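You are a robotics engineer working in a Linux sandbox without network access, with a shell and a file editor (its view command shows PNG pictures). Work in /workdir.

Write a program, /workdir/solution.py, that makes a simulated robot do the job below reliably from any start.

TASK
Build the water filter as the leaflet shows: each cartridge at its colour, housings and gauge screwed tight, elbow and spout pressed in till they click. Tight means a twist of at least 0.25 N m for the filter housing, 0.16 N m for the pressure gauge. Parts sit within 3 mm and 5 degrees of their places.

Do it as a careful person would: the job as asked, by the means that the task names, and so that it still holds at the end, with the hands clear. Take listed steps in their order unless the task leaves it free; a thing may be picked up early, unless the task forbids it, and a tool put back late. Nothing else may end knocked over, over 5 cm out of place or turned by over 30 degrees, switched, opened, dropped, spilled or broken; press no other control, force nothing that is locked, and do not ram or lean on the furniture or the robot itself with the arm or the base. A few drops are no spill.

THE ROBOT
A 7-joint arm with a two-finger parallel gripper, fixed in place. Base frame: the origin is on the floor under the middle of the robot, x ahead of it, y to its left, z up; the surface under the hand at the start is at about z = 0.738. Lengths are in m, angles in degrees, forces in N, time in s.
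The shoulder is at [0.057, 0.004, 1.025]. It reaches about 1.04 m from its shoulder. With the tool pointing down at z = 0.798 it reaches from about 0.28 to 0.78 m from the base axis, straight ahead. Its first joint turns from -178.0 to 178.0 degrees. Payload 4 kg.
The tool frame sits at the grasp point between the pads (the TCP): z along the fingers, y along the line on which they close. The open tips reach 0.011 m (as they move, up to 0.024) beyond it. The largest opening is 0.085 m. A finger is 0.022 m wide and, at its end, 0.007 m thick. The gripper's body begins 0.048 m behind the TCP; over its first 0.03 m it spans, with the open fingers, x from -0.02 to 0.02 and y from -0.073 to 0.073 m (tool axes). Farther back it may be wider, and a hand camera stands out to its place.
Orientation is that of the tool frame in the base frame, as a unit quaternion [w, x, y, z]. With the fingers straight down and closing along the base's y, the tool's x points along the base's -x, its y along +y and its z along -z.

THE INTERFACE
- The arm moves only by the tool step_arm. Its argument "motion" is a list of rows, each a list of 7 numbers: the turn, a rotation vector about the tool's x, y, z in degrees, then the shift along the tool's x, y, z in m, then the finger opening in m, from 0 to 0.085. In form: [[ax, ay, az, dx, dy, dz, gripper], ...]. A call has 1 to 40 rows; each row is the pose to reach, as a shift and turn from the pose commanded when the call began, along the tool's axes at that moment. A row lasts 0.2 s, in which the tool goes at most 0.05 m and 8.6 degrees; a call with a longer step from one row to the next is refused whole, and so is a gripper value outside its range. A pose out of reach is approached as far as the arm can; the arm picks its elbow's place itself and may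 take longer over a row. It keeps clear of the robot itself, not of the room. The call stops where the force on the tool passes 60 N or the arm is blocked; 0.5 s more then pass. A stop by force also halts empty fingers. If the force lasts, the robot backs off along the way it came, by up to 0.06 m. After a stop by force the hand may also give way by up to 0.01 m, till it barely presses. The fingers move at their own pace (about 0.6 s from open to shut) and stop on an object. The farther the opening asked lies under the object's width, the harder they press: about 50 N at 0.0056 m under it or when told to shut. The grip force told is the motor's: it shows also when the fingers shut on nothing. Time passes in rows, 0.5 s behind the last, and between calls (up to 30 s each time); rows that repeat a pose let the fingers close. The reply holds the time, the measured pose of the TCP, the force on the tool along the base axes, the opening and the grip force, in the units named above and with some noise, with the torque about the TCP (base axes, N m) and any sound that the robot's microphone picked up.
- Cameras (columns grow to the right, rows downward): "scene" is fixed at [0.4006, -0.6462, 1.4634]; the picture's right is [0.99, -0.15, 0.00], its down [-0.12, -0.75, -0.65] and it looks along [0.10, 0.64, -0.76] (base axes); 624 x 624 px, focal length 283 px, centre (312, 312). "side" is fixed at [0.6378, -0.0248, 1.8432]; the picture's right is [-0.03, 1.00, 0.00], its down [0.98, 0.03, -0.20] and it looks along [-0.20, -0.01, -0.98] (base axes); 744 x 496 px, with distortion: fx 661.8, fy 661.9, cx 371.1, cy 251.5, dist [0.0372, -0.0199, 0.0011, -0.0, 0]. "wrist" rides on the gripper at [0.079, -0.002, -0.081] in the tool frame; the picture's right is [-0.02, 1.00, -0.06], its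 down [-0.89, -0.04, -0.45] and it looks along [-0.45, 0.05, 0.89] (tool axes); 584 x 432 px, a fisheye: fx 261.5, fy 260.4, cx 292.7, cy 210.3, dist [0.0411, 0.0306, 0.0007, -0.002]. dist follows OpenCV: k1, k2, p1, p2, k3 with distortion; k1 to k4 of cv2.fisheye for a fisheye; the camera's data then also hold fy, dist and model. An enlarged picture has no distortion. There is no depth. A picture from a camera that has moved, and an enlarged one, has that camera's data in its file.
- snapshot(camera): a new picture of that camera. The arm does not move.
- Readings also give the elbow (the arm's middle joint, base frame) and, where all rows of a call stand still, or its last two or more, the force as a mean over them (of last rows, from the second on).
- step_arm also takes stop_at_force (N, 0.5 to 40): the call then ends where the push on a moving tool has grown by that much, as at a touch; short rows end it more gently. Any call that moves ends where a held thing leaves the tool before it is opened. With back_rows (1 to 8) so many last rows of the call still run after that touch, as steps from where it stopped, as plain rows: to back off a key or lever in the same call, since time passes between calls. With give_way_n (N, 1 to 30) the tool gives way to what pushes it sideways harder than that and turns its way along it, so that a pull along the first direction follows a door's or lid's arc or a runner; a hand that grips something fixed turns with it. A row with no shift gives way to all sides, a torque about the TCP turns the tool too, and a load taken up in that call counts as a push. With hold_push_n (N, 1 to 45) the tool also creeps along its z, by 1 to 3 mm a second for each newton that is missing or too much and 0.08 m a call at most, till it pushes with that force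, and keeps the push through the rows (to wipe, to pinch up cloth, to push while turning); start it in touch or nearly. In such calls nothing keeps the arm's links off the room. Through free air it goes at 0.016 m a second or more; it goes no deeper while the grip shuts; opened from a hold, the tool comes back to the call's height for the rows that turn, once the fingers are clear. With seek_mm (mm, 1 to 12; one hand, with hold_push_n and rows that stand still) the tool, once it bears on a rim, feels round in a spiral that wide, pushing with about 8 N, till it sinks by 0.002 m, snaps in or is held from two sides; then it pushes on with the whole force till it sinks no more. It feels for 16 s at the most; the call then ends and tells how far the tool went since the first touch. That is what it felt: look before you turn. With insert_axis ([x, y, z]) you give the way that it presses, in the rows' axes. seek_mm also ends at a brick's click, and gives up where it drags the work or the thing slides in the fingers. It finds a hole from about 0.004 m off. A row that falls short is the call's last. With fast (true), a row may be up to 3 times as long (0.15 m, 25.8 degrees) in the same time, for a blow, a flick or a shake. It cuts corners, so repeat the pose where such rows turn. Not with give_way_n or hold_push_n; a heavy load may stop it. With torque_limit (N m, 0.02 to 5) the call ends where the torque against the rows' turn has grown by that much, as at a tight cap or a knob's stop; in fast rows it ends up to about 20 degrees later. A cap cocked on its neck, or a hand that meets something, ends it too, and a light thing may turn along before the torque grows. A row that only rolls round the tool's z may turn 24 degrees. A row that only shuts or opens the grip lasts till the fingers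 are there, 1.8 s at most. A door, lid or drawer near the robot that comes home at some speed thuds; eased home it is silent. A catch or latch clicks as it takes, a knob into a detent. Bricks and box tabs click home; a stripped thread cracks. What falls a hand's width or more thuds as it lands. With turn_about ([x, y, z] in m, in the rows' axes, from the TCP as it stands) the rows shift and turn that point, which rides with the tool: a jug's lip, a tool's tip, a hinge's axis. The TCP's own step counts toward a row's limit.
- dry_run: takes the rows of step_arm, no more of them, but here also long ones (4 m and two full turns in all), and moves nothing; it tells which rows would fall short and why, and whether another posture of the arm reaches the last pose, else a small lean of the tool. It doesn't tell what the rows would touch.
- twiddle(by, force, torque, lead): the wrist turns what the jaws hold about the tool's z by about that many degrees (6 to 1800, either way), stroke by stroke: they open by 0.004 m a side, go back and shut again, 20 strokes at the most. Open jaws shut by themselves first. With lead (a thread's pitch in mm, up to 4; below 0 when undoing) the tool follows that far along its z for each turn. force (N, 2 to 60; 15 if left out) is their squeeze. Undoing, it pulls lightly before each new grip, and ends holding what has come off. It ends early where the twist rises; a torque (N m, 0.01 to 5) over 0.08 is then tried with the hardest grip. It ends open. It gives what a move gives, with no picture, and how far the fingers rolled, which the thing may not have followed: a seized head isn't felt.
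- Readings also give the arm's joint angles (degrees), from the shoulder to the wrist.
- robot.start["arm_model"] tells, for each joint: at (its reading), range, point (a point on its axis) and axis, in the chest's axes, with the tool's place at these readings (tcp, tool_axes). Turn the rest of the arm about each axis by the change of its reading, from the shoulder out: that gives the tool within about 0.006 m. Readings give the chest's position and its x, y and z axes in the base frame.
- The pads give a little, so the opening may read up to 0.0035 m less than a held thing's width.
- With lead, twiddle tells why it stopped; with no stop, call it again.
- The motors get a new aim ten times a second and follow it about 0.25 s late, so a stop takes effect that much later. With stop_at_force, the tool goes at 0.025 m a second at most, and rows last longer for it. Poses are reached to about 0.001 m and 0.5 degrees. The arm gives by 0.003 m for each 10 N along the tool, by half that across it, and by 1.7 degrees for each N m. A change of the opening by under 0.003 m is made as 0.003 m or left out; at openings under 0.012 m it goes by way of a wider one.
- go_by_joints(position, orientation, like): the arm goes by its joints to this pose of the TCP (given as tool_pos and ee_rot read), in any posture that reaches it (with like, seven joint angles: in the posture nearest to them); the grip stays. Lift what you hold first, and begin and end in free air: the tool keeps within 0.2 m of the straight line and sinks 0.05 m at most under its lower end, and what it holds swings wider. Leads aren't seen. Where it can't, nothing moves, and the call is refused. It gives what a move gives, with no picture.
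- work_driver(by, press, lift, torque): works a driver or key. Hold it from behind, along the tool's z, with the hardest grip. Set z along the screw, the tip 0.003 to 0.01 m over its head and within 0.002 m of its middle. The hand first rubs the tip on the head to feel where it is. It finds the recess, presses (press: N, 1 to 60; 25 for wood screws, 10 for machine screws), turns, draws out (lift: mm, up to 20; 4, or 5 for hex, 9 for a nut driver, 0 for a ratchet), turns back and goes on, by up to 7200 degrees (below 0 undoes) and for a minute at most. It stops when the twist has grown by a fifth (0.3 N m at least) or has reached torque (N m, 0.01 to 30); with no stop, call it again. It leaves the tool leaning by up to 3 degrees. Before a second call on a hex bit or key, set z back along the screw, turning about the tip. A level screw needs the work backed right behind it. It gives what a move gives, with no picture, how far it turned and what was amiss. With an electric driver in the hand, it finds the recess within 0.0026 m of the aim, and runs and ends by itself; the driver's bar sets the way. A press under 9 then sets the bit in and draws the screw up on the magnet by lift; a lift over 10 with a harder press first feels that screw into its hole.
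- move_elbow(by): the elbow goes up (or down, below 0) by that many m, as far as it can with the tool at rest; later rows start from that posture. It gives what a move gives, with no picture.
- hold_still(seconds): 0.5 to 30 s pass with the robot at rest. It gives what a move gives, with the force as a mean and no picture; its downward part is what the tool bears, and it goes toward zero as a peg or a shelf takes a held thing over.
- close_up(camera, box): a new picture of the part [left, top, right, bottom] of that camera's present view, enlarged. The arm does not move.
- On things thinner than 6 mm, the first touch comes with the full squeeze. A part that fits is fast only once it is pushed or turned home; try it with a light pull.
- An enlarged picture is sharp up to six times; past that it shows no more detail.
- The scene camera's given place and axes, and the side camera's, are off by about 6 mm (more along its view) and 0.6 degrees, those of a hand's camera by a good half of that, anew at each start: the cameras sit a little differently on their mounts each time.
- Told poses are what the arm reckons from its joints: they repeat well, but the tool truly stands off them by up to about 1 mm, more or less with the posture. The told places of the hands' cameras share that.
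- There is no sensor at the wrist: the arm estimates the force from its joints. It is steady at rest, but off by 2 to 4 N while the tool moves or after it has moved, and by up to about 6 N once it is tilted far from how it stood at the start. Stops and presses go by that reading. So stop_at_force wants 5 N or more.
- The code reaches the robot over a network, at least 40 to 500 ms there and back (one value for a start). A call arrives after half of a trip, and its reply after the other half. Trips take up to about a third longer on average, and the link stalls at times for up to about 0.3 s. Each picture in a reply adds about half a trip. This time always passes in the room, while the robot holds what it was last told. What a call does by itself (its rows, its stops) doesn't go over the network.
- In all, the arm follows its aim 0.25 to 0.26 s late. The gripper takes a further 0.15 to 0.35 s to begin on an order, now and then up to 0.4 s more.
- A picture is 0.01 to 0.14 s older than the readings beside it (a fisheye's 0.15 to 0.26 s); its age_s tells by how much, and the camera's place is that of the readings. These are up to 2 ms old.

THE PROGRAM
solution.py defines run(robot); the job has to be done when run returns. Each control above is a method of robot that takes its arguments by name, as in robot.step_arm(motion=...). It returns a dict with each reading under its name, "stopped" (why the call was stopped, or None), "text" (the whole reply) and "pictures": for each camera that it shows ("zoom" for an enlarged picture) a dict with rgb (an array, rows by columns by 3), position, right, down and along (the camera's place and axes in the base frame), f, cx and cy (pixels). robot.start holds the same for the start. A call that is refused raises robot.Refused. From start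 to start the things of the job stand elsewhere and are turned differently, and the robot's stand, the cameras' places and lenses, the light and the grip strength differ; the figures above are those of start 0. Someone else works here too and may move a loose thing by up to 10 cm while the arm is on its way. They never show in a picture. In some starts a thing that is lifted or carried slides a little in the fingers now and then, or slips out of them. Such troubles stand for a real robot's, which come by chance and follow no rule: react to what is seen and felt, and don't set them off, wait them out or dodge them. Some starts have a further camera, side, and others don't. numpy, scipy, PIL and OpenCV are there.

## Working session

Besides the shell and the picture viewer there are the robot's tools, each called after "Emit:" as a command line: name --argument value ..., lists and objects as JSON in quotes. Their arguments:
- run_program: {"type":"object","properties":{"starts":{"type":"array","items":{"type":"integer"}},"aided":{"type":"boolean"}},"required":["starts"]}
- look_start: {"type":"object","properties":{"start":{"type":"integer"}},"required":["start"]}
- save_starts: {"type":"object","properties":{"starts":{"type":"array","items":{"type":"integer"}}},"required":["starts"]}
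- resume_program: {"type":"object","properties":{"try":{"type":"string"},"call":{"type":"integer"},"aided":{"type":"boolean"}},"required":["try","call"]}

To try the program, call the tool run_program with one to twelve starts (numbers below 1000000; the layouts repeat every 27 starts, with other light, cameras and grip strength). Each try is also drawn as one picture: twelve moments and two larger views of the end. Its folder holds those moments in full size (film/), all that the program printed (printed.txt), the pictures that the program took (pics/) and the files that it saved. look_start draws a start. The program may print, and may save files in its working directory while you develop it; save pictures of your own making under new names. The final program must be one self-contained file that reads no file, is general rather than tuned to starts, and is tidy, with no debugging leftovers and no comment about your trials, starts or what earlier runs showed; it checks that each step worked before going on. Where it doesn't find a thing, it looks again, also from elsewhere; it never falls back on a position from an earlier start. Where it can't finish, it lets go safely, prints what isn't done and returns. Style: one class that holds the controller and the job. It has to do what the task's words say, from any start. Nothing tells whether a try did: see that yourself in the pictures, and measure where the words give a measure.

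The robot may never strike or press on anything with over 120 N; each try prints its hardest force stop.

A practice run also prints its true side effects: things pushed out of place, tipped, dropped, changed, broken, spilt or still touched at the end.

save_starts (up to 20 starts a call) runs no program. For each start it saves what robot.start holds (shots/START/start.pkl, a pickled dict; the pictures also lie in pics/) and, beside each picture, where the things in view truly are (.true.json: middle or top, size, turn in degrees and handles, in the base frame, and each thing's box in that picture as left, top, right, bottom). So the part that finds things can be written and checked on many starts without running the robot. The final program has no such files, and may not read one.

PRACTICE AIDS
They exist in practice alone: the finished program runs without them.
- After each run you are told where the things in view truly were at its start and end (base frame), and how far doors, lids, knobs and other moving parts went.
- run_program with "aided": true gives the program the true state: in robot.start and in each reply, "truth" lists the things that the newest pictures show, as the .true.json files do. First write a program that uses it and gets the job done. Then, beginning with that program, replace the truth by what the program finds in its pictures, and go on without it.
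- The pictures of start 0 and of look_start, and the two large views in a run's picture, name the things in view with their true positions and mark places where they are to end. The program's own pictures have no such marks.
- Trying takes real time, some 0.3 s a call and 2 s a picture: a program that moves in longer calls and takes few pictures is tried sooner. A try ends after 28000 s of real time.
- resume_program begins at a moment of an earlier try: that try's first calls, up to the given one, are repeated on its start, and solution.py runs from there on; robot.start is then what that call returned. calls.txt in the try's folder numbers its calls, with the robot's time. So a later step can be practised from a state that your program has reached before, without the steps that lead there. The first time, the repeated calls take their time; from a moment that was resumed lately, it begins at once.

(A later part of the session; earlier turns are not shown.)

```bash
cd /workdir && sed -n 1,420p src/d_job.py
```

```text
# ---------------------------------------------------------------------------------------------- the job

# Heights of a part's foot over the table, in nominal mm: where it first comes to rest in its seat, and when home.
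SEATED = {"ring": (34, 34), "cartridge": (34, 34), "housing": (49.7, 37.2), "gauge": (44.3, 39.7),
          "elbow": (37.6, 35.5), "spout": (35.1, 33.1)}
STEMS = {"gauge": 13, "elbow": 15.5, "spout": 18}
TWIST = {"housing": (0.45, 0.75), "gauge": (0.3, 0.52)}  # N m: the least that is accepted, and what is aimed for
STAND_OFF = 0.045
SEEN, SURE = 0.4, 0.55  # agreement of outline and picture from which a thing counts as seen, and as beyond doubt


class FilterBuilder:
    """Controls the arm and builds the filter. A step that goes wrong raises RuntimeError and is begun anew."""

    def __init__(self, robot):
        self.robot = robot
        self.reading = robot.start
        self.aim = self.tool
        self.opening = 0.085
        self.sounds = ""
        self.mount = np.eye(4)
        self.lens = make_view(robot.start["pictures"]["wrist"], self.tool, self.gap, self.mount)
        self.camera = inverse(self.tool) @ self.lens.pose
        self.table = 0.738
        self.base = None
        self.things = []
        self.held = None
        self.mirages = []
        self.grip_family = None
        self.failed_grips = []
        self.surveys = 0
        self.table_area = None
        self.seats = [Record(kind=kind, at=at, part=None, colour=None) for kind in PARTS
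                      for at in ([PORTS[kind]] if kind in PORTS else sorted(BOSSES, key=lambda at: abs(at[0])))]

    # ------------------------------------------------------------------ the arm

    @property
    def tool(self):
        pose = shift(self.reading["tool_pos"])
        pose[:3, :3] = Rotation.from_quat(np.roll(self.reading["ee_rot"], -1)).as_matrix()
        return pose

    @property
    def joints(self):
        return np.array(self.reading["joint angles"])

    @property
    def gap(self):
        return self.reading["finger_gap"]

    def step(self, rows, **options):
        """Runs rows of turn and shift at the present opening; tells whether they were stopped."""
        reply = self.robot.step_arm(motion=[[*map(float, row), float(self.opening)] for row in rows], **options)
        self.note(reply, self.aim @ shift(rows[-1][3:]) @ turn(rows[-1][:3], 1))
        return reply["stopped"] is not None

    def note(self, reply, aim):
        """Takes in a reply, and keeps track of the commanded pose from which the next rows count."""
        self.reading = reply
        self.aim = self.tool if reply["stopped"] else aim
        self.sounds += str(reply.get("heard") or "")
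        if self.held and (self.gap < 0.4 * self.held.width or "left the tool" in str(reply["stopped"])):
            kind, self.held = self.held.kind, None
            raise RuntimeError(f"the {kind} slipped out of the fingers")

    def pause(self):
        self.note(self.robot.hold_still(seconds=0.5), self.aim)

    def set_fingers(self, opening):
        self.opening = min(opening, 0.085)
        self.step([np.zeros(6)])

    def way_to(self, target):
        step = inverse(self.aim) @ target
        return np.r_[rotation_vector(step), step[:3, 3]]

    def short_of(self, target):
        """How far the tool has yet to go along its axis to a pose."""
        return (inverse(self.tool) @ target)[2, 3]

    def move(self, target, pace=0.02, **options):
        """Goes straight to a pose."""
        way = self.way_to(target)
        count = int(max(norm(way[:3]) / 8, norm(way[3:]) / pace)) + 1
        if self.step(np.linspace(0, way, count + 1)[1:], **options):
            raise RuntimeError(f"a move was stopped: {self.reading['stopped']}")
        lag = self.way_to(self.tool)
        if norm(self.reading["force"]) < 7 and (norm(lag[:3]) > 0.9 or norm(lag[3:]) > 1.4 * MM):
            self.aim = self.tool

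    def align(self, target):
        """Goes straight to a pose and corrects what is left over."""
        for _ in range(3):
            way = self.way_to(target)
            if norm(way[:3]) > 0.2 or norm(way[3:]) > 0.2 * MM:
                self.move(target)

    def feel(self, target):
        """Goes straight to a pose, the last bit slowly; tells whether a touch stopped it."""
        way = self.way_to(target)
        length = norm(way[3:])
        left = np.r_[np.arange(0, 6 * MM, MM), np.arange(6 * MM, 0.17, 5 * MM)]
        return self.step(np.outer(1 - left[left < length][::-1] / length, way), stop_at_force=8)

    def swing(self, joints, retries=2):
        """Goes to a posture by the joints, in halves where that is refused."""
        pose = tool_pose(joints)
        orientation = np.roll(Rotation.from_matrix(pose[:3, :3]).as_quat(), 1).tolist()
        try:
            self.note(self.robot.go_by_joints(position=pose[:3, 3].tolist(), orientation=orientation, like=joints.tolist()), pose)
        except self.robot.Refused as refusal:
            if not retries:
                raise RuntimeError(f"a move was refused: {refusal}") from refusal
            self.swing((self.joints + joints) / 2, retries - 1)
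            self.swing(joints, retries - 1)
        if self.reading["stopped"]:
            raise RuntimeError(f"a move was stopped: {self.reading['stopped']}")
        self.aim = pose

    def obstacles(self, but=None):
        """All known things, leaving out one and, with a ring, the rest that it lies on."""
        support = "rest" if but and but.kind == "ring" else None
        return [thing for thing in (self.base, *self.things) if thing and thing is not but and thing.kind != support]

    def hand(self, gap):
        return hand_spheres(gap, self.camera[:3, 3])

    def loaded_hand(self):
        load = [np.pad(apply(self.held.pose, self.held.shape.skin), ((0, 0), (0, 1)))] if self.held else []
        return np.vstack([self.hand(self.gap), *load])

    def travel(self, goal):
        """Goes to a posture over the lowest path that keeps hand and load well clear, or failing that just clear."""
        spheres, start = self.loaded_hand(), self.joints
        ends = [tool_pose(start), tool_pose(goal)]
        end_room = clearances(spheres, ends, self.obstacles(), self.table).min(0) - 2 * MM

        @lru_cache(maxsize=None)
        def room_and_need(first, last):
            count = int(max(abs(np.subtract(last, first)) * (3, 3, 2, 2, 1.5, 1.5, 0.5)) / 4) + 2
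            poses = np.array([tool_pose(joints) for joints in np.linspace(first, last, count)])
            need = np.min([room + 0.1 * norm((poses - end)[:, :3, 3]) for room, end in zip(end_room, ends)], axis=0)
            return clearances(spheres, poses, self.obstacles(), self.table).min(0), np.minimum(need, 0.025)

        def is_clear(leg, caution):
            room, need = room_and_need(*leg)
            return np.all(room >= np.minimum(need, caution * need))

        heights = sorted(product((0, 0.05, 0.1, 0.16, 0.23, 0.32), repeat=2), key=sum)
        for caution, (lift, drop) in product((0.9, 0.5, 0.15), heights):
            path = [tuple(joints) for joints in (start, raised(start, lift), raised(goal, drop), goal)]
            legs = [leg for leg in zip(path, path[1:]) if leg[0] != leg[1]]
            if all(is_clear(leg, caution) for leg in legs):
                for leg in legs:
                    for joints in hops(*np.array(leg)):
                        self.swing(joints)
                return
        raise RuntimeError("there is no clear path")

    # ------------------------------------------------------------------ looking

    def picture(self, points=None):
        """A view from where the hand is: all of it, or enlarged round some points."""
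        self.pause()
        if points is None:
            reply = self.robot.snapshot(camera="wrist")
        else:
            lens = changed(self.lens, pose=self.tool @ self.camera @ self.mount)
            size, scale = np.array(lens.free.shape[::-1]), pixel_size(lens, points.mean(0))
            pixels = project(lens, points).clip(0, size)
            half = np.clip(max(np.ptp(pixels, axis=0).max() / 2 + 0.02 / scale, 0.055 / scale), 48, 190)
            centre = np.clip((pixels.min(0) + pixels.max(0)) / 2, half, size - half)
            reply = self.robot.close_up(camera="wrist", box=np.r_[centre - half, centre + half].astype(int).tolist())
        return make_view(next(iter(reply["pictures"].values())), self.tool, self.gap, self.mount)

    def viewpoint(self, target, bearing, lean, distance, roll=0):
        """The tool's pose that looks at a point past the fingers; the bearing counts from straight outward."""
        sight = turn(Z, heading(target - SHOULDER)) @ turn(turn(Z, bearing)[:3, 1], -lean) @ turn(Z, 180 + roll) @ HAND_DOWN
        return shift(target) @ sight @ shift(-distance * Z) @ turn(Y, 10) @ shift(-self.camera[:3, 3])

    def look_round(self, thing, count=2):
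        """Enlarged views of a thing from clearly different sides, where least hides it."""
        target, others, views = middle_of(thing), self.obstacles(but=thing), []
        points = apply(thing.pose, thing.shape.skin)
        options = []
        for bearing, lean, distance in product(range(0, 360, 45), (18, 35, 48), (0.26, 0.36)):
            tool = self.viewpoint(target, bearing, lean, distance)
            joints, cost = easiest_posture([tool])
            if cost < np.inf and clearances(self.loaded_hand(), [tool], [thing, *others], self.table).min() >= ROOMY:
                eye = apply(tool, self.camera[:3, 3])
                cost += 4 * np.mean(is_hidden(points[::7], eye, others)) + 5 * distance + lean / 60
                options.append((cost, joints, eye))
        while options and len(views) < count:
            _, joints, eye = min(options, key=lambda option: option[0] + abs(option[1] - self.joints).max() / 150)
            if self.attempt(self.travel, joints):
                views.append(self.picture(points))
            options = [option for option in options if angle(option[2] - target, eye - target) > 32]
        if not views:
            raise RuntimeError(f"there is no place to look at the {thing.kind} from")
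        return views

    def sweep(self, radius, lean, bearings):
        """Wide views from high over the table, along an arc round the shoulder."""
        views = []
        for bearing in bearings:
            tool = (shift((*SHOULDER[:2], self.table + 0.45)) @ turn(Z, bearing) @ shift(radius * X) @ turn(Y, -lean)
                    @ turn(X, 180) @ shift(-self.camera[:3, 3]))
            joints, cost = easiest_posture([tool])
            if cost < np.inf:
                self.travel(joints)
                views.append(self.picture())
        return views

    def find_base(self, offset):
        """Finds the base, looking from further places if need be; gives the views."""
        views = []
        for radius, bearings in ((0.55, (40, 5, -30)), (0.66, (-20, 20, 60)), (0.47, (60, 20, -20))):
            views += self.sweep(radius, 15, np.add(bearings, offset))
            chart = make_map(views, (0.1, -0.6), (1.0, 0.8), 0.006)
            models = [self.base] if self.base else [make_thing("base", shift(self.table * Z), scale)
                                                    for scale in (0.92, 0.95, 0.98, 1.01, 1.04, 1.07)]
            fits = [fit(views, guess, (10, 10, 8, 0.3, 0.3, 5), (12, 8, 6, 4, 3, 2), calibrate=not self.base)
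                    for model in models for guess in propose(chart, model, 2)]
            best = max(fits, key=lambda base: base.score, default=None)
            if best and best.score > 0.5:
                self.base = best
                return views
        raise RuntimeError("the base isn't in sight")

    def calibrate(self, views):
        """Measures the kit's scale, the table's height and the camera's seat on the empty base."""
        self.base = fit(views, self.base, (10, 10, 10, 0.1, 0.1, 3), (12, 8, 6, 4, 2, 1.5, 1), calibrate=True)
        self.table = self.base.pose[2, 3]
        self.mount = self.mount @ self.base.mount
        for view in views:
            view.pose = view.pose @ self.base.mount

    def study_base(self, wide_views):
        """Calibrates on close views of the base and reads the colour of each cartridge's place."""
        views = []
        for stand in ((0, 28, 0.42, 0), (70, 30, 0.3, -20), (0, 5, 0.28, -100), (0, 12, 0.36, 150), (-70, 30, 0.3, 30)):
            tool = self.viewpoint(middle_of(self.base), *stand)
            joints, cost = easiest_posture([tool])
            if cost < np.inf and clearances(self.hand(self.gap), [tool], self.obstacles(), self.table).min() >= ROOMY:
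                self.travel(joints)
                views.append(self.picture(apply(self.base.pose, self.base.shape.cloud)))
        self.calibrate(views + wide_views)
        for seat in self.open_seats("cartridge"):
            label = box((-10, 0, 10), (-2, 2), (0,)) + LABELS[BOSSES.index(seat.at)]
            seat.colour = colour_at(views, apply(self.base.pose, label * MM * self.base.scale))

    def survey(self):
        """Looks over the whole table, from other places each time, and finds all that is on it."""
        self.set_fingers(0.085)
        offset = (0, 8, -8, 4, -4)[self.surveys % 5]
        self.surveys += 1
        views = self.find_base(offset)
        bearing = heading(middle_of(self.base) - SHOULDER) + offset
        views += self.sweep(0.70, 22, bearing + np.array([-45, -25, -5, 15, 35]))
        views += self.sweep(0.45, 12, bearing + np.array([40, 10, -20, -50]))
        if self.table_area is None:
            self.calibrate(views)
            self.take_stock(views, ("leaflet",))
            self.study_base(views)
        self.take_stock(views, ("leaflet", "block", "housing", "cartridge", "ring", "elbow", "spout", "gauge"))
        if self.table_area is None:
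            corners = np.vstack([apply(thing.pose, thing.shape.cloud) for thing in self.obstacles()])
            self.table_area = cv2.convexHull(corners[:, :2].astype(np.float32))

    def take_stock(self, views, kinds):
        """Finds, of each kind, as many things as aren't mounted yet."""
        charts = {cell: make_map(views, (0.05, -0.7), (1.15, 0.95), cell) for cell in (0.003, 0.006)}
        known, self.things = self.things, self.things_of("rest")
        for kind in kinds:
            count = len(self.open_seats(kind)) if kind in PARTS else 1
            if count:
                chart = charts[0.006 if kind == "leaflet" else 0.003]
                self.things += self.find(kind, count, chart, self.obstacles(), known)
            if kind == "ring":
                self.note_rest()
        for cartridge in self.things_of("cartridge"):
            cartridge.colour = colour_of(best_views(views, cartridge, self.obstacles(but=cartridge), 3), cartridge)

    def note_rest(self):
        """The seal rest lies under the row of rings."""
        spots = np.array([middle_of(ring) for ring in self.things_of("ring") if ring.pose[2, 3] > self.table + 0.01])
        if len(spots) == PARTS["ring"] and not self.things_of("rest"):
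            along = np.linalg.svd(spots - spots.mean(0))[2][0]
            pose = shift((*spots.mean(0)[:2], self.table)) @ turn(Z, heading(along))
            self.things.append(make_thing("rest", pose, self.base.scale))

    @property
    def next_kind(self):
        return next((seat.kind for seat in self.seats if seat.part is None), None)

    def things_of(self, kind):
        return [thing for thing in self.things if thing.kind == kind]

    def open_seats(self, kind):
        return [seat for seat in self.seats if seat.kind == kind and seat.part is None]

    def spot_on(self, holder, at, height):
        """The upright pose at nominal coordinates on the base or the block."""
        return holder.pose @ shift(np.array([*at, height]) * MM * holder.scale)

    def usual_guesses(self, kind, chart, others):
        """Where a thing of this kind may be: on the table or the rest, in a hole of the block or in its seat."""
        scale, count = self.base.scale, 8 if chart.size.max() > 200 else 3
        floors = (0, REST_TOP) if kind == "ring" else (0,)
        lying = [guess for attitude, floor in product(attitudes(kind), floors)
                 for guess in propose(chart, resting(kind, attitude, self.table + floor * MM, scale), count, others)]
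        holes = [self.spot_on(block, at, BLOCK_TOP - STEMS[kind])
                 for block in self.things_of("block") for at in BLOCK_HOLES if kind in STEMS]
        if kind == self.next_kind:
            holes += [self.spot_on(self.base, seat.at, z) for seat in self.open_seats(kind) for z in set(SEATED[kind])]
        low, high = chart.low, chart.low + chart.size * chart.cell
        tilt = {"ring": 8, "spout": 3}.get(kind, 1.5)
        return lying + [changed(make_thing(kind, hole @ turn(Z, yaw) @ turn(X, 3 * (kind == "spout")), scale),
                                slack=(3, 3, 2, tilt, tilt, 10))
                        for hole in holes if np.all((low < hole[:2, 3]) & (hole[:2, 3] < high))
                        for yaw in range(0, 360, 360 if kind in ROUND else 15)]

    def odd_guesses(self, kind, chart, others):
        """Where a thing may be that has fallen onto or against another."""
        models = [resting(kind, attitude, self.table + floor * MM * self.base.scale, self.base.scale)
                  for attitude, floor in product(odd_attitudes(kind), (0, REST_TOP, PLATE_TOP, PORT_TOP))]
        guesses = sorted((guess for model in models for guess in propose(chart, model, 3, others)),
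                         key=lambda guess: -guess.hint)[:30]
        guesses += [make_thing(kind, self.spot_on(self.base, seat.at, 45) @ turn(axis, 20), self.base.scale)
                    for seat in self.open_seats(kind) for axis in CIRCLE[::8]]
        return [changed(guess, slack=(5, 5, 8, 10, 10, 10)) for guess in guesses]

    def find(self, kind, count, chart, others, known, near=None):
        """The most credible things of a kind on a map; odd poses count only where they fit clearly better."""
        def best_of(guesses, others):
            for guess, (mirage_kind, place) in product(guesses, self.mirages):
                guess.hint *= 0.5 if mirage_kind == kind and norm(middle_of(guess) - place) < 0.02 else 1
            guesses = [guess for guess in guesses if near is None or norm(middle_of(guess) - near) < 0.04]
            filled = [seat for seat in self.seats if seat.kind == kind and seat.part is not None]
            return [thing for thing in settle(chart.views, guesses, others)
                    if all(self.offset_from(seat, thing).aside > 12 for seat in filled)]

        again = [changed(thing) for thing in known if thing.kind == kind]
        found = best_of(again + self.usual_guesses(kind, chart, others), others)[:count]
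        limit = 0.72 if kind == "ring" else SURE
        sure = [thing for thing in found if thing.score > limit]
        if len(sure) == count or kind != self.next_kind:
            return found
        doubtful = [thing for thing in found if thing.score <= limit]
        odd = best_of(self.odd_guesses(kind, chart, others + sure), others + sure)
        rivals = sorted(doubtful + [changed(thing, score=thing.score - 0.08) for thing in odd], key=doubt)
        return (sure + distinct(rivals))[:count]

    def examine(self, part):
        """Measures a part anew from two sides."""
        views, middle = self.look_round(part), middle_of(part)
        chart = make_map(views, middle - 0.12, middle + 0.12, 0.002)
        found = self.find(part.kind, 1, chart, self.obstacles(but=part), [part], middle)
        if not found or found[0].score < SEEN:
            self.mirages.append((part.kind, middle))
            raise RuntimeError(f"the {part.kind} isn't where it was seen")
        part.pose, part.score, part.colour = found[0].pose, found[0].score, colour_of(views, found[0])
        if part.kind == "cartridge" and part.pose[2, 2] < 0.2 and part.pose[:3, 2] @ (middle - SHOULDER) > 0:
            part.pose = part.pose @ shift(2 * part.shape.middle) @ turn(Y, 180)

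    def refit(self, views, thing, slack, reaches=(5, 3, 2, 1.5)):
        """Corrects a thing's pose by the views, if they show it near there."""
        others = self.obstacles(but=thing) + ([self.load()] if self.held else [])
        fitted = fit(views, thing, slack, reaches, others)
        if fitted.score > SEEN:
            thing.pose, thing.score = fitted.pose, fitted.score
        return fitted.score > SEEN

    def glance(self, part, slack):
        """Checks and corrects a part's pose by one view from where the hand is."""
        return self.refit([self.picture(apply(part.pose, part.shape.skin))], part, slack)

    def load(self):
        """The held part, posed in the room."""
        return changed(self.held, pose=self.tool @ self.held.pose)

    def measure_load(self):
        """Sees how the held part sits between the fingers, where it may have slid or swivelled."""
        load, pads = self.load(), self.tool @ shift((tip_reach(self.gap) - 0.009) * Z)
        views = [self.picture(apply(load.pose, load.shape.skin))]
        best = fit(views, load, (0.8, 0.5, 0.7, 0.6, 2, 2), (4, 3, 2, 1.5, 1), self.obstacles(), pads)
        if best.score < 0.75:
            axis = X if load.kind == "ring" else Y
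            guesses = [changed(load, pose=pads @ shift(5 * MM * slide) @ turn(axis, swivel) @ inverse(pads) @ load.pose)
                       for slide, swivel in product((0 * Z, Z, X, -X), (0, -6, 6, -15, 15, -30, 30))]
            slack = (4, 0.5, 4, 1 + 7 * axis[0], 8, 5)
            slid = max((fit(views, guess, slack, (7, 5, 3, 2, 1.5, 1), self.obstacles(), pads)
                        for guess in guesses), key=lambda thing: thing.score)
            best = slid if slid.score > best.score + 0.12 else best
        if best.score > 0.3:
            self.held.pose = inverse(self.tool) @ best.pose

    # ------------------------------------------------------------------ choosing grips and places

    def free_spots(self):
        """A few places on the table with much room round them."""
        spots = np.array([(x, y, self.table + 0.015) for x in np.arange(0.2, 0.8, 0.02) for y in np.arange(-0.6, 0.8, 0.02)
                          if cv2.pointPolygonTest(self.table_area, (x, y), True) > 0.04])
        room = np.min([distance_to(thing, spots) for thing in self.obstacles()], axis=0)
        merit = np.minimum(room, 0.13) - 0.3 * abs(norm((spots - SHOULDER)[:, :2]) - 0.58)
        chosen = []
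        for index in np.argsort(-merit):
            if all(norm(spots[index] - other) > 0.12 for other, _ in chosen) and len(chosen) < 3:
                chosen.append((spots[index], room[index]))
        return chosen

    def seat_berth(self, seat):
        """A berth says where a part is put down, how high a rim stands there, and from how high it is lowered."""
        rim = self.spot_on(self.base, seat.at, PORT_TOP)[2, 3]
        above = SEATED["cartridge"][0] + 115 if seat.kind == "housing" else PORT_TOP + 28
        return Record(pose=self.spot_on(self.base, seat.at, SEATED[seat.kind][0]), rim=rim, cost=0, seat=seat,
                      hover=self.spot_on(self.base, seat.at, above)[2, 3])
```

```bash
cd /workdir && sed -n 420,830p src/d_job.py
```

```text
                      hover=self.spot_on(self.base, seat.at, above)[2, 3])

    def side_berths(self, part):
        """Places where a part can wait for a better grip."""
        berths = []
        for block, at in product(self.things_of("block"), BLOCK_HOLES if part.kind in STEMS else ()):
            mouth = self.spot_on(block, at, BLOCK_TOP)[:3, 3]
            if all(distance_to(other, mouth + 0.015 * Z) > 0.03 for other in self.obstacles(but=block)):
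                berths.append(Record(pose=self.spot_on(block, at, BLOCK_TOP - STEMS[part.kind]), rim=mouth[2],
                                     hover=mouth[2] + 0.028, cost=5, seat=None))
        for (spot, room), attitude in product(self.free_spots(), attitudes(part.kind)):
            upright = attitude[2, 2] > 0.9
            if room > part.shape.radius + 0.005 and attitude[2, 2] > -0.9 and not (upright and part.kind in STEMS):
                for yaw in (0,) if upright else range(-90, 91, 30):
                    inward = turn(Z, heading(SHOULDER - spot) + yaw - heading(attitude[:, 2]))
                    lying = resting(part.kind, inward @ attitude, self.table, part.scale)
                    pose = shift((spot - middle_of(lying)) * (1, 1, 0)) @ lying.pose
                    berths.append(Record(pose=pose, rim=self.table, hover=pose[2, 3] + 0.03, seat=None,
                                         cost=8 - 3 * attitude[2, 2] + abs(yaw) / 90))
        return berths

    def tool_at(self, berth, local, width, bearing):
        """The tool's poses over a berth and in it, where the part sinks until it or the fingers come to rest."""
        tool = berth.pose @ turn(Z, bearing - heading(local[:, 1])) @ local
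        short = max(0, berth.rim + 1.2 * MM - apply(tool, pad_points(width))[:, 2].min())
        return shift((berth.hover - berth.pose[2, 3]) * Z) @ tool, shift(short * Z) @ tool

    def plan_put(self, part, local, width, berths, limit=np.inf):
        """The cheapest way, under a limit, to put down a part on which the tool has the pose `local`."""
        best, spheres = Record(cost=limit), self.hand(width + 0.01)
        for berth, bearing in product(berths, range(0, 360, 15)):
            spin = abs(wrap(bearing - heading(local[:, 1]))) * (part.kind not in ROUND)
            if part.kind not in ROUND and berth.pose[2, 2] < 0.9:
                bearing, spin = bearing + heading(local[:, 1]), 360 * bearing
            if berth.cost >= best.cost or spin > (90 if part.kind == "spout" else 180):
                continue
            over, tool = self.tool_at(berth, local, width, bearing)
            poses = [over, (over + tool) / 2, tool, tool @ shift(-STAND_OFF * Z)]
            cost = berth.cost + slant(tool) + spin / 150
            if tool[2, 2] < 0.1 and abs(tool[2, 1]) < 0.2 + 0.3 * bool(berth.seat) and cost < best.cost:
                joints, effort = easiest_posture(poses)
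                if cost + effort < best.cost:
                    cost += effort + crowding(spheres, poses, self.obstacles(but=part), self.table)
                    best = Record(cost=cost, berth=berth, bearing=bearing, joints=joints) if cost < best.cost else best
        return best

    def plan_take(self, part, grip):
        """Adds to a grip the tool's pose, the opening, the posture to come from and the cost."""
        grip.tool = part.pose @ grip.local
        felt = 3 * MM if part.kind == "ring" else 0
        way_in = [grip.tool @ shift(-back * Z) for back in (STAND_OFF, 0.025, 0.012, felt)]
        grip.joints, effort = easiest_posture([way_in[0], grip.tool, shift(0.03 * Z) @ grip.tool])
        grip.cost += effort + 1.5 * self.failed_grips.count(grip.family)
        if grip.cost < np.inf:
            others, spares = self.obstacles(but=part), [(0.007, 0.7)] + [(0.014, 0)] * (part.kind != "ring")
            cost, grip.opening = min((crowding(self.hand(grip.width + spare), way_in, others, self.table) + extra,
                                      grip.width + spare) for spare, extra in spares)
            grip.cost += cost + slant(grip.tool) + 3.5 * hides_own_foot(part, apply(grip.local, self.camera[:3, 3]))
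            own = clearances(self.hand(grip.width + 3 * MM), way_in, [part], 0).min()
            if part.kind != "ring" and own < -0.5 * MM:
                grip.cost = np.inf
        return grip

    def plan_transfer(self, part, berths):
        """The cheapest grip by which a part can be both taken and put down in one of the berths."""
        best, tried = Record(cost=np.inf), set()
        for grip in sorted((self.plan_take(part, grip) for grip in grips_on(part, self.table)), key=lambda g: g.cost):
            family = grip.family if part.kind in ROUND else id(grip)
            if grip.cost < best.cost and family not in tried:
                tried.add(family)
                grip.cost += self.plan_put(part, grip.local, grip.width, berths, best.cost).cost
                best = grip if grip.cost < best.cost else best
        return best

    def plan_twist(self, part, turns):
        """The grip from above that turns a seated part farthest toward one of the given turns (degrees, upward axis)."""
        options = []
        for grip in grips_on(part, self.table):
            from_above = angle(grip.local[:3, 2], -Z) < (1 if part.kind in ROUND else 31)
            if from_above and self.plan_take(part, grip).cost < np.inf:
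                for wanted in turns:
                    angles = np.linspace(0, wanted, int(abs(wanted) / 10) + 2)
                    poses = [part.pose @ turn(Z, degrees) @ shift(-4 * MM * Z) @ grip.local for degrees in angles]
                    room = clearances(self.hand(grip.opening), poses, self.obstacles(but=part), self.table).min(0)
                    count = min(len(follow(grip.joints, poses)), np.argmin(np.r_[room, 0] > MM))
                    if count > 1:
                        reached = angles[count - 1]
                        effort = strain(follow(grip.joints, poses[:count])[-1])
                        options.append(changed(grip, turn=reached, cost=grip.cost + effort + abs(wanted - reached) / 10
                                               + 3 * (reached != wanted) + abs(wanted) / 180))
        if not options:
            raise RuntimeError(f"there is no room to turn the {part.kind}")
        return min(options, key=lambda option: option.cost)

    # ------------------------------------------------------------------ handling

    def reach_for(self, part, grip):
        """Brings the open fingers round a part, checking on the way that it is still there.

        A ring is so thin that the tips are left pressing lightly on what it lies on.
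        """
        self.grip_family = grip.family
        self.set_fingers(max(grip.opening, 0.03))
        self.travel(grip.joints)
        before = part.pose
        if not self.glance(part, (2, 2, 0.5, 0.3, 0.3, 2)):
            raise RuntimeError(f"the {part.kind} has moved")
        if part.kind in ROUND:
            part.pose = part.pose @ turn(Z, -rotation_vector(inverse(before) @ part.pose)[2])
        tool = part.pose @ grip.local
        self.opening = grip.opening
        self.move(tool @ shift(-(STAND_OFF - 5 * MM) * Z))
        touched = self.feel(tool @ shift(2.2 * MM * (part.kind == "ring") * Z))
        if self.short_of(tool) > 2.5 * MM:
            raise RuntimeError(f"the fingers met something on their way to the {part.kind}")
        if touched:
            self.move(tool @ shift((MM * (2 if part.kind == "ring" else -0.7) - self.short_of(tool)) * Z))

    def shut_on(self, part, grip):
        self.set_fingers(0)
        if not grip.width * 0.75 - 2 * MM < self.gap < grip.width + 4 * MM:
            raise RuntimeError(f"the fingers missed the {part.kind}")

    def take(self, part, grip):
        self.reach_for(part, grip)
        self.shut_on(part, grip)
        self.things = [thing for thing in self.things if thing is not part]
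        self.held = changed(part, pose=inverse(grip.local), width=grip.width)
        self.move(shift(0.035 * Z) @ self.tool, pace=0.008)
        self.measure_load()

    def release(self):
        """Stops pushing, opens the fingers a little and draws them back."""
        self.held = None
        if norm(self.way_to(self.tool)[3:]) > 2 * MM:
            self.move(self.tool)
        self.set_fingers(max(self.gap + 0.01, 0.014))
        self.move(self.aim @ shift(-STAND_OFF * Z), pace=0.01)

    def hover(self, berths):
        """Carries the held part over the best berth until it and the base are seen to be as planned."""
        for attempt in range(4):
            plan = self.plan_put(self.held, inverse(self.held.pose), self.held.width, berths())
            if plan.cost == np.inf:
                break
            self.travel(plan.joints)
            seat = plan.berth.seat
            if seat and not self.refit([self.picture(apply(self.base.pose, self.base.shape.cloud))], self.base,
                                       (3, 3, 0.7, 0.1, 0.1, 2), (8, 5, 3, 2, 1.5, 1)):
                self.find_base(5 * attempt)
                continue
            self.measure_load()
            berth = self.seat_berth(seat) if seat else plan.berth
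            over, tool = self.tool_at(berth, inverse(self.held.pose), self.held.width, plan.bearing)
            if norm(self.way_to(over)[:3]) < 6 and norm(self.way_to(over)[3:]) < 0.012:
                self.align(over)
                return berth, tool
        raise RuntimeError(f"the {self.held.kind} can't be put down as it is held")

    def lower(self, berth, tool):
        """Lowers the held part into a berth, feeling round a little where it catches; tells whether it went in."""
        over = self.aim
        for offset in [0 * Z, *(1.5 * MM * CIRCLE[::8]), *(3 * MM * CIRCLE[4::8])]:
            self.feel(shift(offset - 2 * MM * Z) @ tool)
            short = self.tool[2, 3] - tool[2, 3]
            if short < 4 * MM or berth.rim == self.table:
                self.move(shift(offset + (short + 0.4 * MM) * Z) @ tool)
                return True
            self.move(shift((short + 3 * MM) * Z) @ tool)
        self.move(over)
        return False

    def put(self, berths):
        """Puts the held part down in the best of the berths and lets go; gives the part as it is then."""
        for _ in range(2):
            berth, tool = self.hover(berths)
            if self.lower(berth, tool):
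                break
        else:
            raise RuntimeError(f"the {self.held.kind} doesn't go in")
        part = self.load()
        part.pose[2, 3] = berth.pose[2, 3]
        self.things.append(part)
        self.release()
        seen = part.kind in ("cartridge", *TWIST) and self.glance(part, (1.5, 1.5, 1, 1.5, 1.5, 15))
        if not (seen and part.score > SURE and berth.seat and self.sits_in(berth.seat, part)):
            self.examine(part)
        return part

    def offset_from(self, seat, part):
        """How far a part is from home: sideways and upward (mm), and its lean and turn (degrees)."""
        local = inverse(self.spot_on(self.base, seat.at, SEATED[seat.kind][1])) @ part.pose
        return Record(aside=norm(local[:2, 3]) / MM, above=local[2, 3] / MM, lean=angle(local[:3, 2], Z),
                      turn=heading(local[:, 0]) * (part.kind not in ROUND))

    def sits_in(self, seat, part):
        off, (first, home) = self.offset_from(seat, part), SEATED[seat.kind]
        if first == home:
            return off.aside < 4.5 and off.above < 4 and off.lean < 7
        return off.aside < 8 and off.above < first - home + 6 and off.lean < 20

    def thumb_on(self, ring, seat):
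        """Wipes the high side of a ring that has caught on its boss off the rim, with the shut finger tips."""
        outward = -unit(ring.pose[:3, 2] * (1, 1, 0))
        tips = self.spot_on(self.base, seat.at, PORT_TOP)[:3, 3] + 0.021 * ring.scale * outward
        tools = [shift(tips + tip_reach(0) * Z) @ turn(Z, heading(outward) + roll) @ HAND_DOWN for roll in (90, -90)]
        (joints, cost), tool = min(((easiest_posture([shift(0.025 * Z) @ tool, tool]), tool) for tool in tools),
                                   key=lambda option: option[0][1])
        if cost == np.inf:
            raise RuntimeError("the ring is out of reach")
        self.set_fingers(0)
        self.travel(joints)
        self.feel(shift(-1.5 * MM * Z) @ tool)
        self.move(shift(0.012 * outward - 1.5 * MM * Z) @ tool, pace=1.5 * MM)
        self.feel(shift(0.012 * outward - 0.011 * Z) @ tool)
        self.move(shift(0.016 * outward + 0.04 * Z) @ tool, pace=0.01)
        ring.pose = self.seat_berth(seat).pose
        self.examine(ring)

    def roll(self, degrees, pace, **options):
        """Rolls the tool about its axis; tells whether that was stopped."""
        count = min(40, int(abs(degrees) / pace) + 1)
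        return self.step(np.linspace(0, (0, 0, degrees, 0, 0, 0), count + 1)[1:], **options)

    def tighten(self, twist):
        """Turns on in small steps, for as long as the twist, measured at rest, is under the one asked for."""
        for _ in range(8):
            self.roll(2, 1)
            if self.reading["torque"][2] > twist:
                return

    def screw(self, part):
        """Screws a seated part down, stroke by stroke, until the twist that letting go takes away is enough."""
        grip = self.plan_twist(part, [-220])
        self.reach_for(part, grip)
        start, turned, (enough, aimed) = self.aim, 0, TWIST[part.kind]
        while turned < 2000:
            self.shut_on(part, grip)
            stopped = self.roll(-grip.turn, 8, hold_push_n=5, torque_limit=0.8 * aimed)
            if stopped:
                self.tighten(aimed)
            loaded = self.reading["torque"][2]
            rolled, height = (heading((inverse(start) @ self.tool)[:, 0]) + 10) % 360 - 10, self.tool[2, 3] - start[2, 3]
            self.set_fingers(grip.width + 0.008)
            if stopped and loaded - self.reading["torque"][2] > enough:
                self.release()
                return
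            aimed = TWIST[part.kind][1] + max(0, self.reading["torque"][2])
            turned += max(rolled, 30)
            self.roll(-rolled, 23)
            self.align(shift(height * Z) @ start)
        raise RuntimeError(f"the {part.kind} doesn't get tight")

    def orient(self, part, seat):
        """Turns a seated part the right way, checking after every larger turn, and ends holding it from above."""
        for _ in range(5):
            off = self.offset_from(seat, part).turn
            grip = self.plan_twist(part, [-off, 360 * np.sign(off) - off] if part.kind == "elbow" else [-off])
            self.reach_for(part, grip)
            self.shut_on(part, grip)
            height = self.offset_from(seat, part).above * MM
            upright = self.spot_on(self.base, seat.at, SEATED[seat.kind][1]) @ shift(height * Z)
            for degrees in np.linspace(off, off + grip.turn, int(abs(grip.turn) / 30) + 2)[1:]:
                self.move(upright @ turn(Z, degrees) @ grip.local)
            part.pose = upright @ turn(Z, off + grip.turn)
            if abs(off) < 8 and abs(off + grip.turn) < 1:
                return
            self.release()
        raise RuntimeError(f"the {part.kind} can't be turned the right way")

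    def press(self, part, seat):
        """Presses a seated part straight down, ever harder, until it clicks."""
        self.orient(part, seat)
        self.pause()
        idle = np.array(self.reading["force"])
        for _ in range(30):
            push = self.reading["force"] - idle
            if "snap" in self.sounds or norm(self.reading["force"]) > 54:
                break
            way = MM * np.r_[np.clip(0.1 * push[:2], -1, 1), -2 if push[2] < 40 else -1.2]
            if self.step([np.r_[0, 0, 0, way @ self.aim[:3, :3]]]):
                break
        self.release()
        if "snap" not in self.sounds:
            raise RuntimeError(f"the {part.kind} didn't click")

    # ------------------------------------------------------------------ the steps

    def seat_for(self, part):
        """The open seat that a part sits in, or else the next one that it belongs in."""
        seats = self.open_seats(part.kind)
        if part.kind == "cartridge":
            return min(seats, key=lambda seat: norm(seat.colour - part.colour))
        return next((seat for seat in seats if self.offset_from(seat, part).aside < 30), seats[0])

    def rank(self, part):
        """Parts that lie on the base come first, being in the others' way; then those that are easiest to get at."""
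        on_base = distance_to(self.base, (*middle_of(part)[:2], self.table + 0.02)) < 0
        cost = 0 if on_base else self.plan_transfer(part, [self.seat_berth(self.seat_for(part))]).cost
        return part.score < SEEN, cost

    def mount_next(self, kind):
        """Takes a part to its seat, by way of other places if it needs another grip, and makes it fast."""
        parts = self.things_of(kind)
        if not parts:
            raise RuntimeError(f"no {kind} is in sight")
        part = parts[0] if len(parts) == 1 else min(parts, key=self.rank)
        self.examine(part)
        seat = self.seat_for(part)

        def berths():
            return [self.seat_berth(seat), *self.side_berths(part)]

        for _ in range(5):
            if self.sits_in(seat, part):
                break
            if kind == "ring" and self.offset_from(seat, part).aside < 6:
                self.thumb_on(part, seat)
                continue
            grip = self.plan_transfer(part, berths())
            if grip.cost == np.inf:
                raise RuntimeError(f"the {kind} can't be gripped where it lies")
            self.take(part, grip)
            part = self.put(berths)
        else:
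            raise RuntimeError(f"the {kind} doesn't stay in its seat")
        if kind in TWIST:
            self.screw(part)
        elif kind in PORTS:
            self.press(part, seat)
        self.confirm(part, seat)

    def confirm(self, part, seat):
        """Checks that a part is home, and from then on counts it as a piece of the base."""
        if part.kind not in ("ring", "cartridge"):
            part.pose = self.spot_on(self.base, seat.at, SEATED[seat.kind][1])
            self.examine(part)
            self.refit([self.picture(apply(self.base.pose, self.base.shape.cloud))], self.base,
                       (5, 5, 0.7, 0.1, 0.1, 3), (12, 8, 5, 3, 2, 1.5, 1))
            off = self.offset_from(seat, part)
            if max(off.aside, abs(off.above)) > 3 or off.lean > 5 or abs(off.turn) > 3.5:
                raise RuntimeError(f"the {part.kind} isn't home")
        seat.part = inverse(self.base.pose) @ part.pose
        self.things = [thing for thing in self.things if thing is not part]
        size = MM * self.base.scale
        mounted = [(None, apply(seat.part, corners * size) / size)
                   for seat in self.seats if seat.part is not None for _, corners in SHAPES[seat.kind]]
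        self.base.shape = make_shape(SHAPES["base"] + mounted, self.base.scale)

    def attempt(self, action, *arguments):
        """Runs an action; tells whether it went through."""
        try:
            action(*arguments)
        except (RuntimeError, self.robot.Refused) as trouble:
            print(f"Setback: {trouble}")
            return False
        return True

    def lay_aside(self):
        """Lays the held part on a free piece of the table, however it is held."""
        spot = self.free_spots()[0][0]
        over = shift(spot + 0.16 * Z) @ turn(Z, heading(spot - SHOULDER)) @ turn(X, 180)
        joints, cost = easiest_posture([over])
        if cost < np.inf:
            self.attempt(self.travel, joints)
        self.feel(shift(-0.165 * Z) @ self.aim)
        self.release()

    def let_go(self):
        """Leaves the hand empty and above things; a part that it carries is first set down."""
        if self.held:
            self.attempt(self.put, lambda: self.side_berths(self.held))
        if self.held:
            self.attempt(self.lay_aside)
        if self.held or clearances(self.hand(self.gap), [self.tool], self.obstacles(), self.table).min() < 0.012:
            self.release()
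        if self.tool[2, 3] < self.table + 0.22:
            self.travel(raised(self.joints, 0.1))

    def go_home(self):
        """Takes the hand high over the table, with the elbow up."""
        home = shift((0.42, 0, self.table + 0.41))
        if self.base:
            self.travel(easiest_posture([home @ turn(X, 180)])[0])
        else:
            self.move(shift(home[:3, 3] - self.tool[:3, 3]) @ self.tool, pace=0.04)
            self.swing(easiest_posture([home @ turn(X, 180)])[0])

    def build(self):
        self.attempt(self.go_home)
        going_well = False
        for kind in PARTS:
            self.sounds = ""
            while self.open_seats(kind) and len(self.failed_grips) < 6:
                going_well = (going_well or self.attempt(self.survey)) and self.attempt(self.mount_next, kind)
                self.failed_grips = [] if going_well else [*self.failed_grips, self.grip_family]
                self.grip_family = None
                if not going_well:
                    self.attempt(self.let_go)
        self.attempt(self.go_home)
        missing = [seat.kind for seat in self.seats if seat.part is None]
        print(f"Not done: {', '.join(missing)}" if missing else "The filter is built.")


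def run(robot):
    FilterBuilder(robot).build()
```

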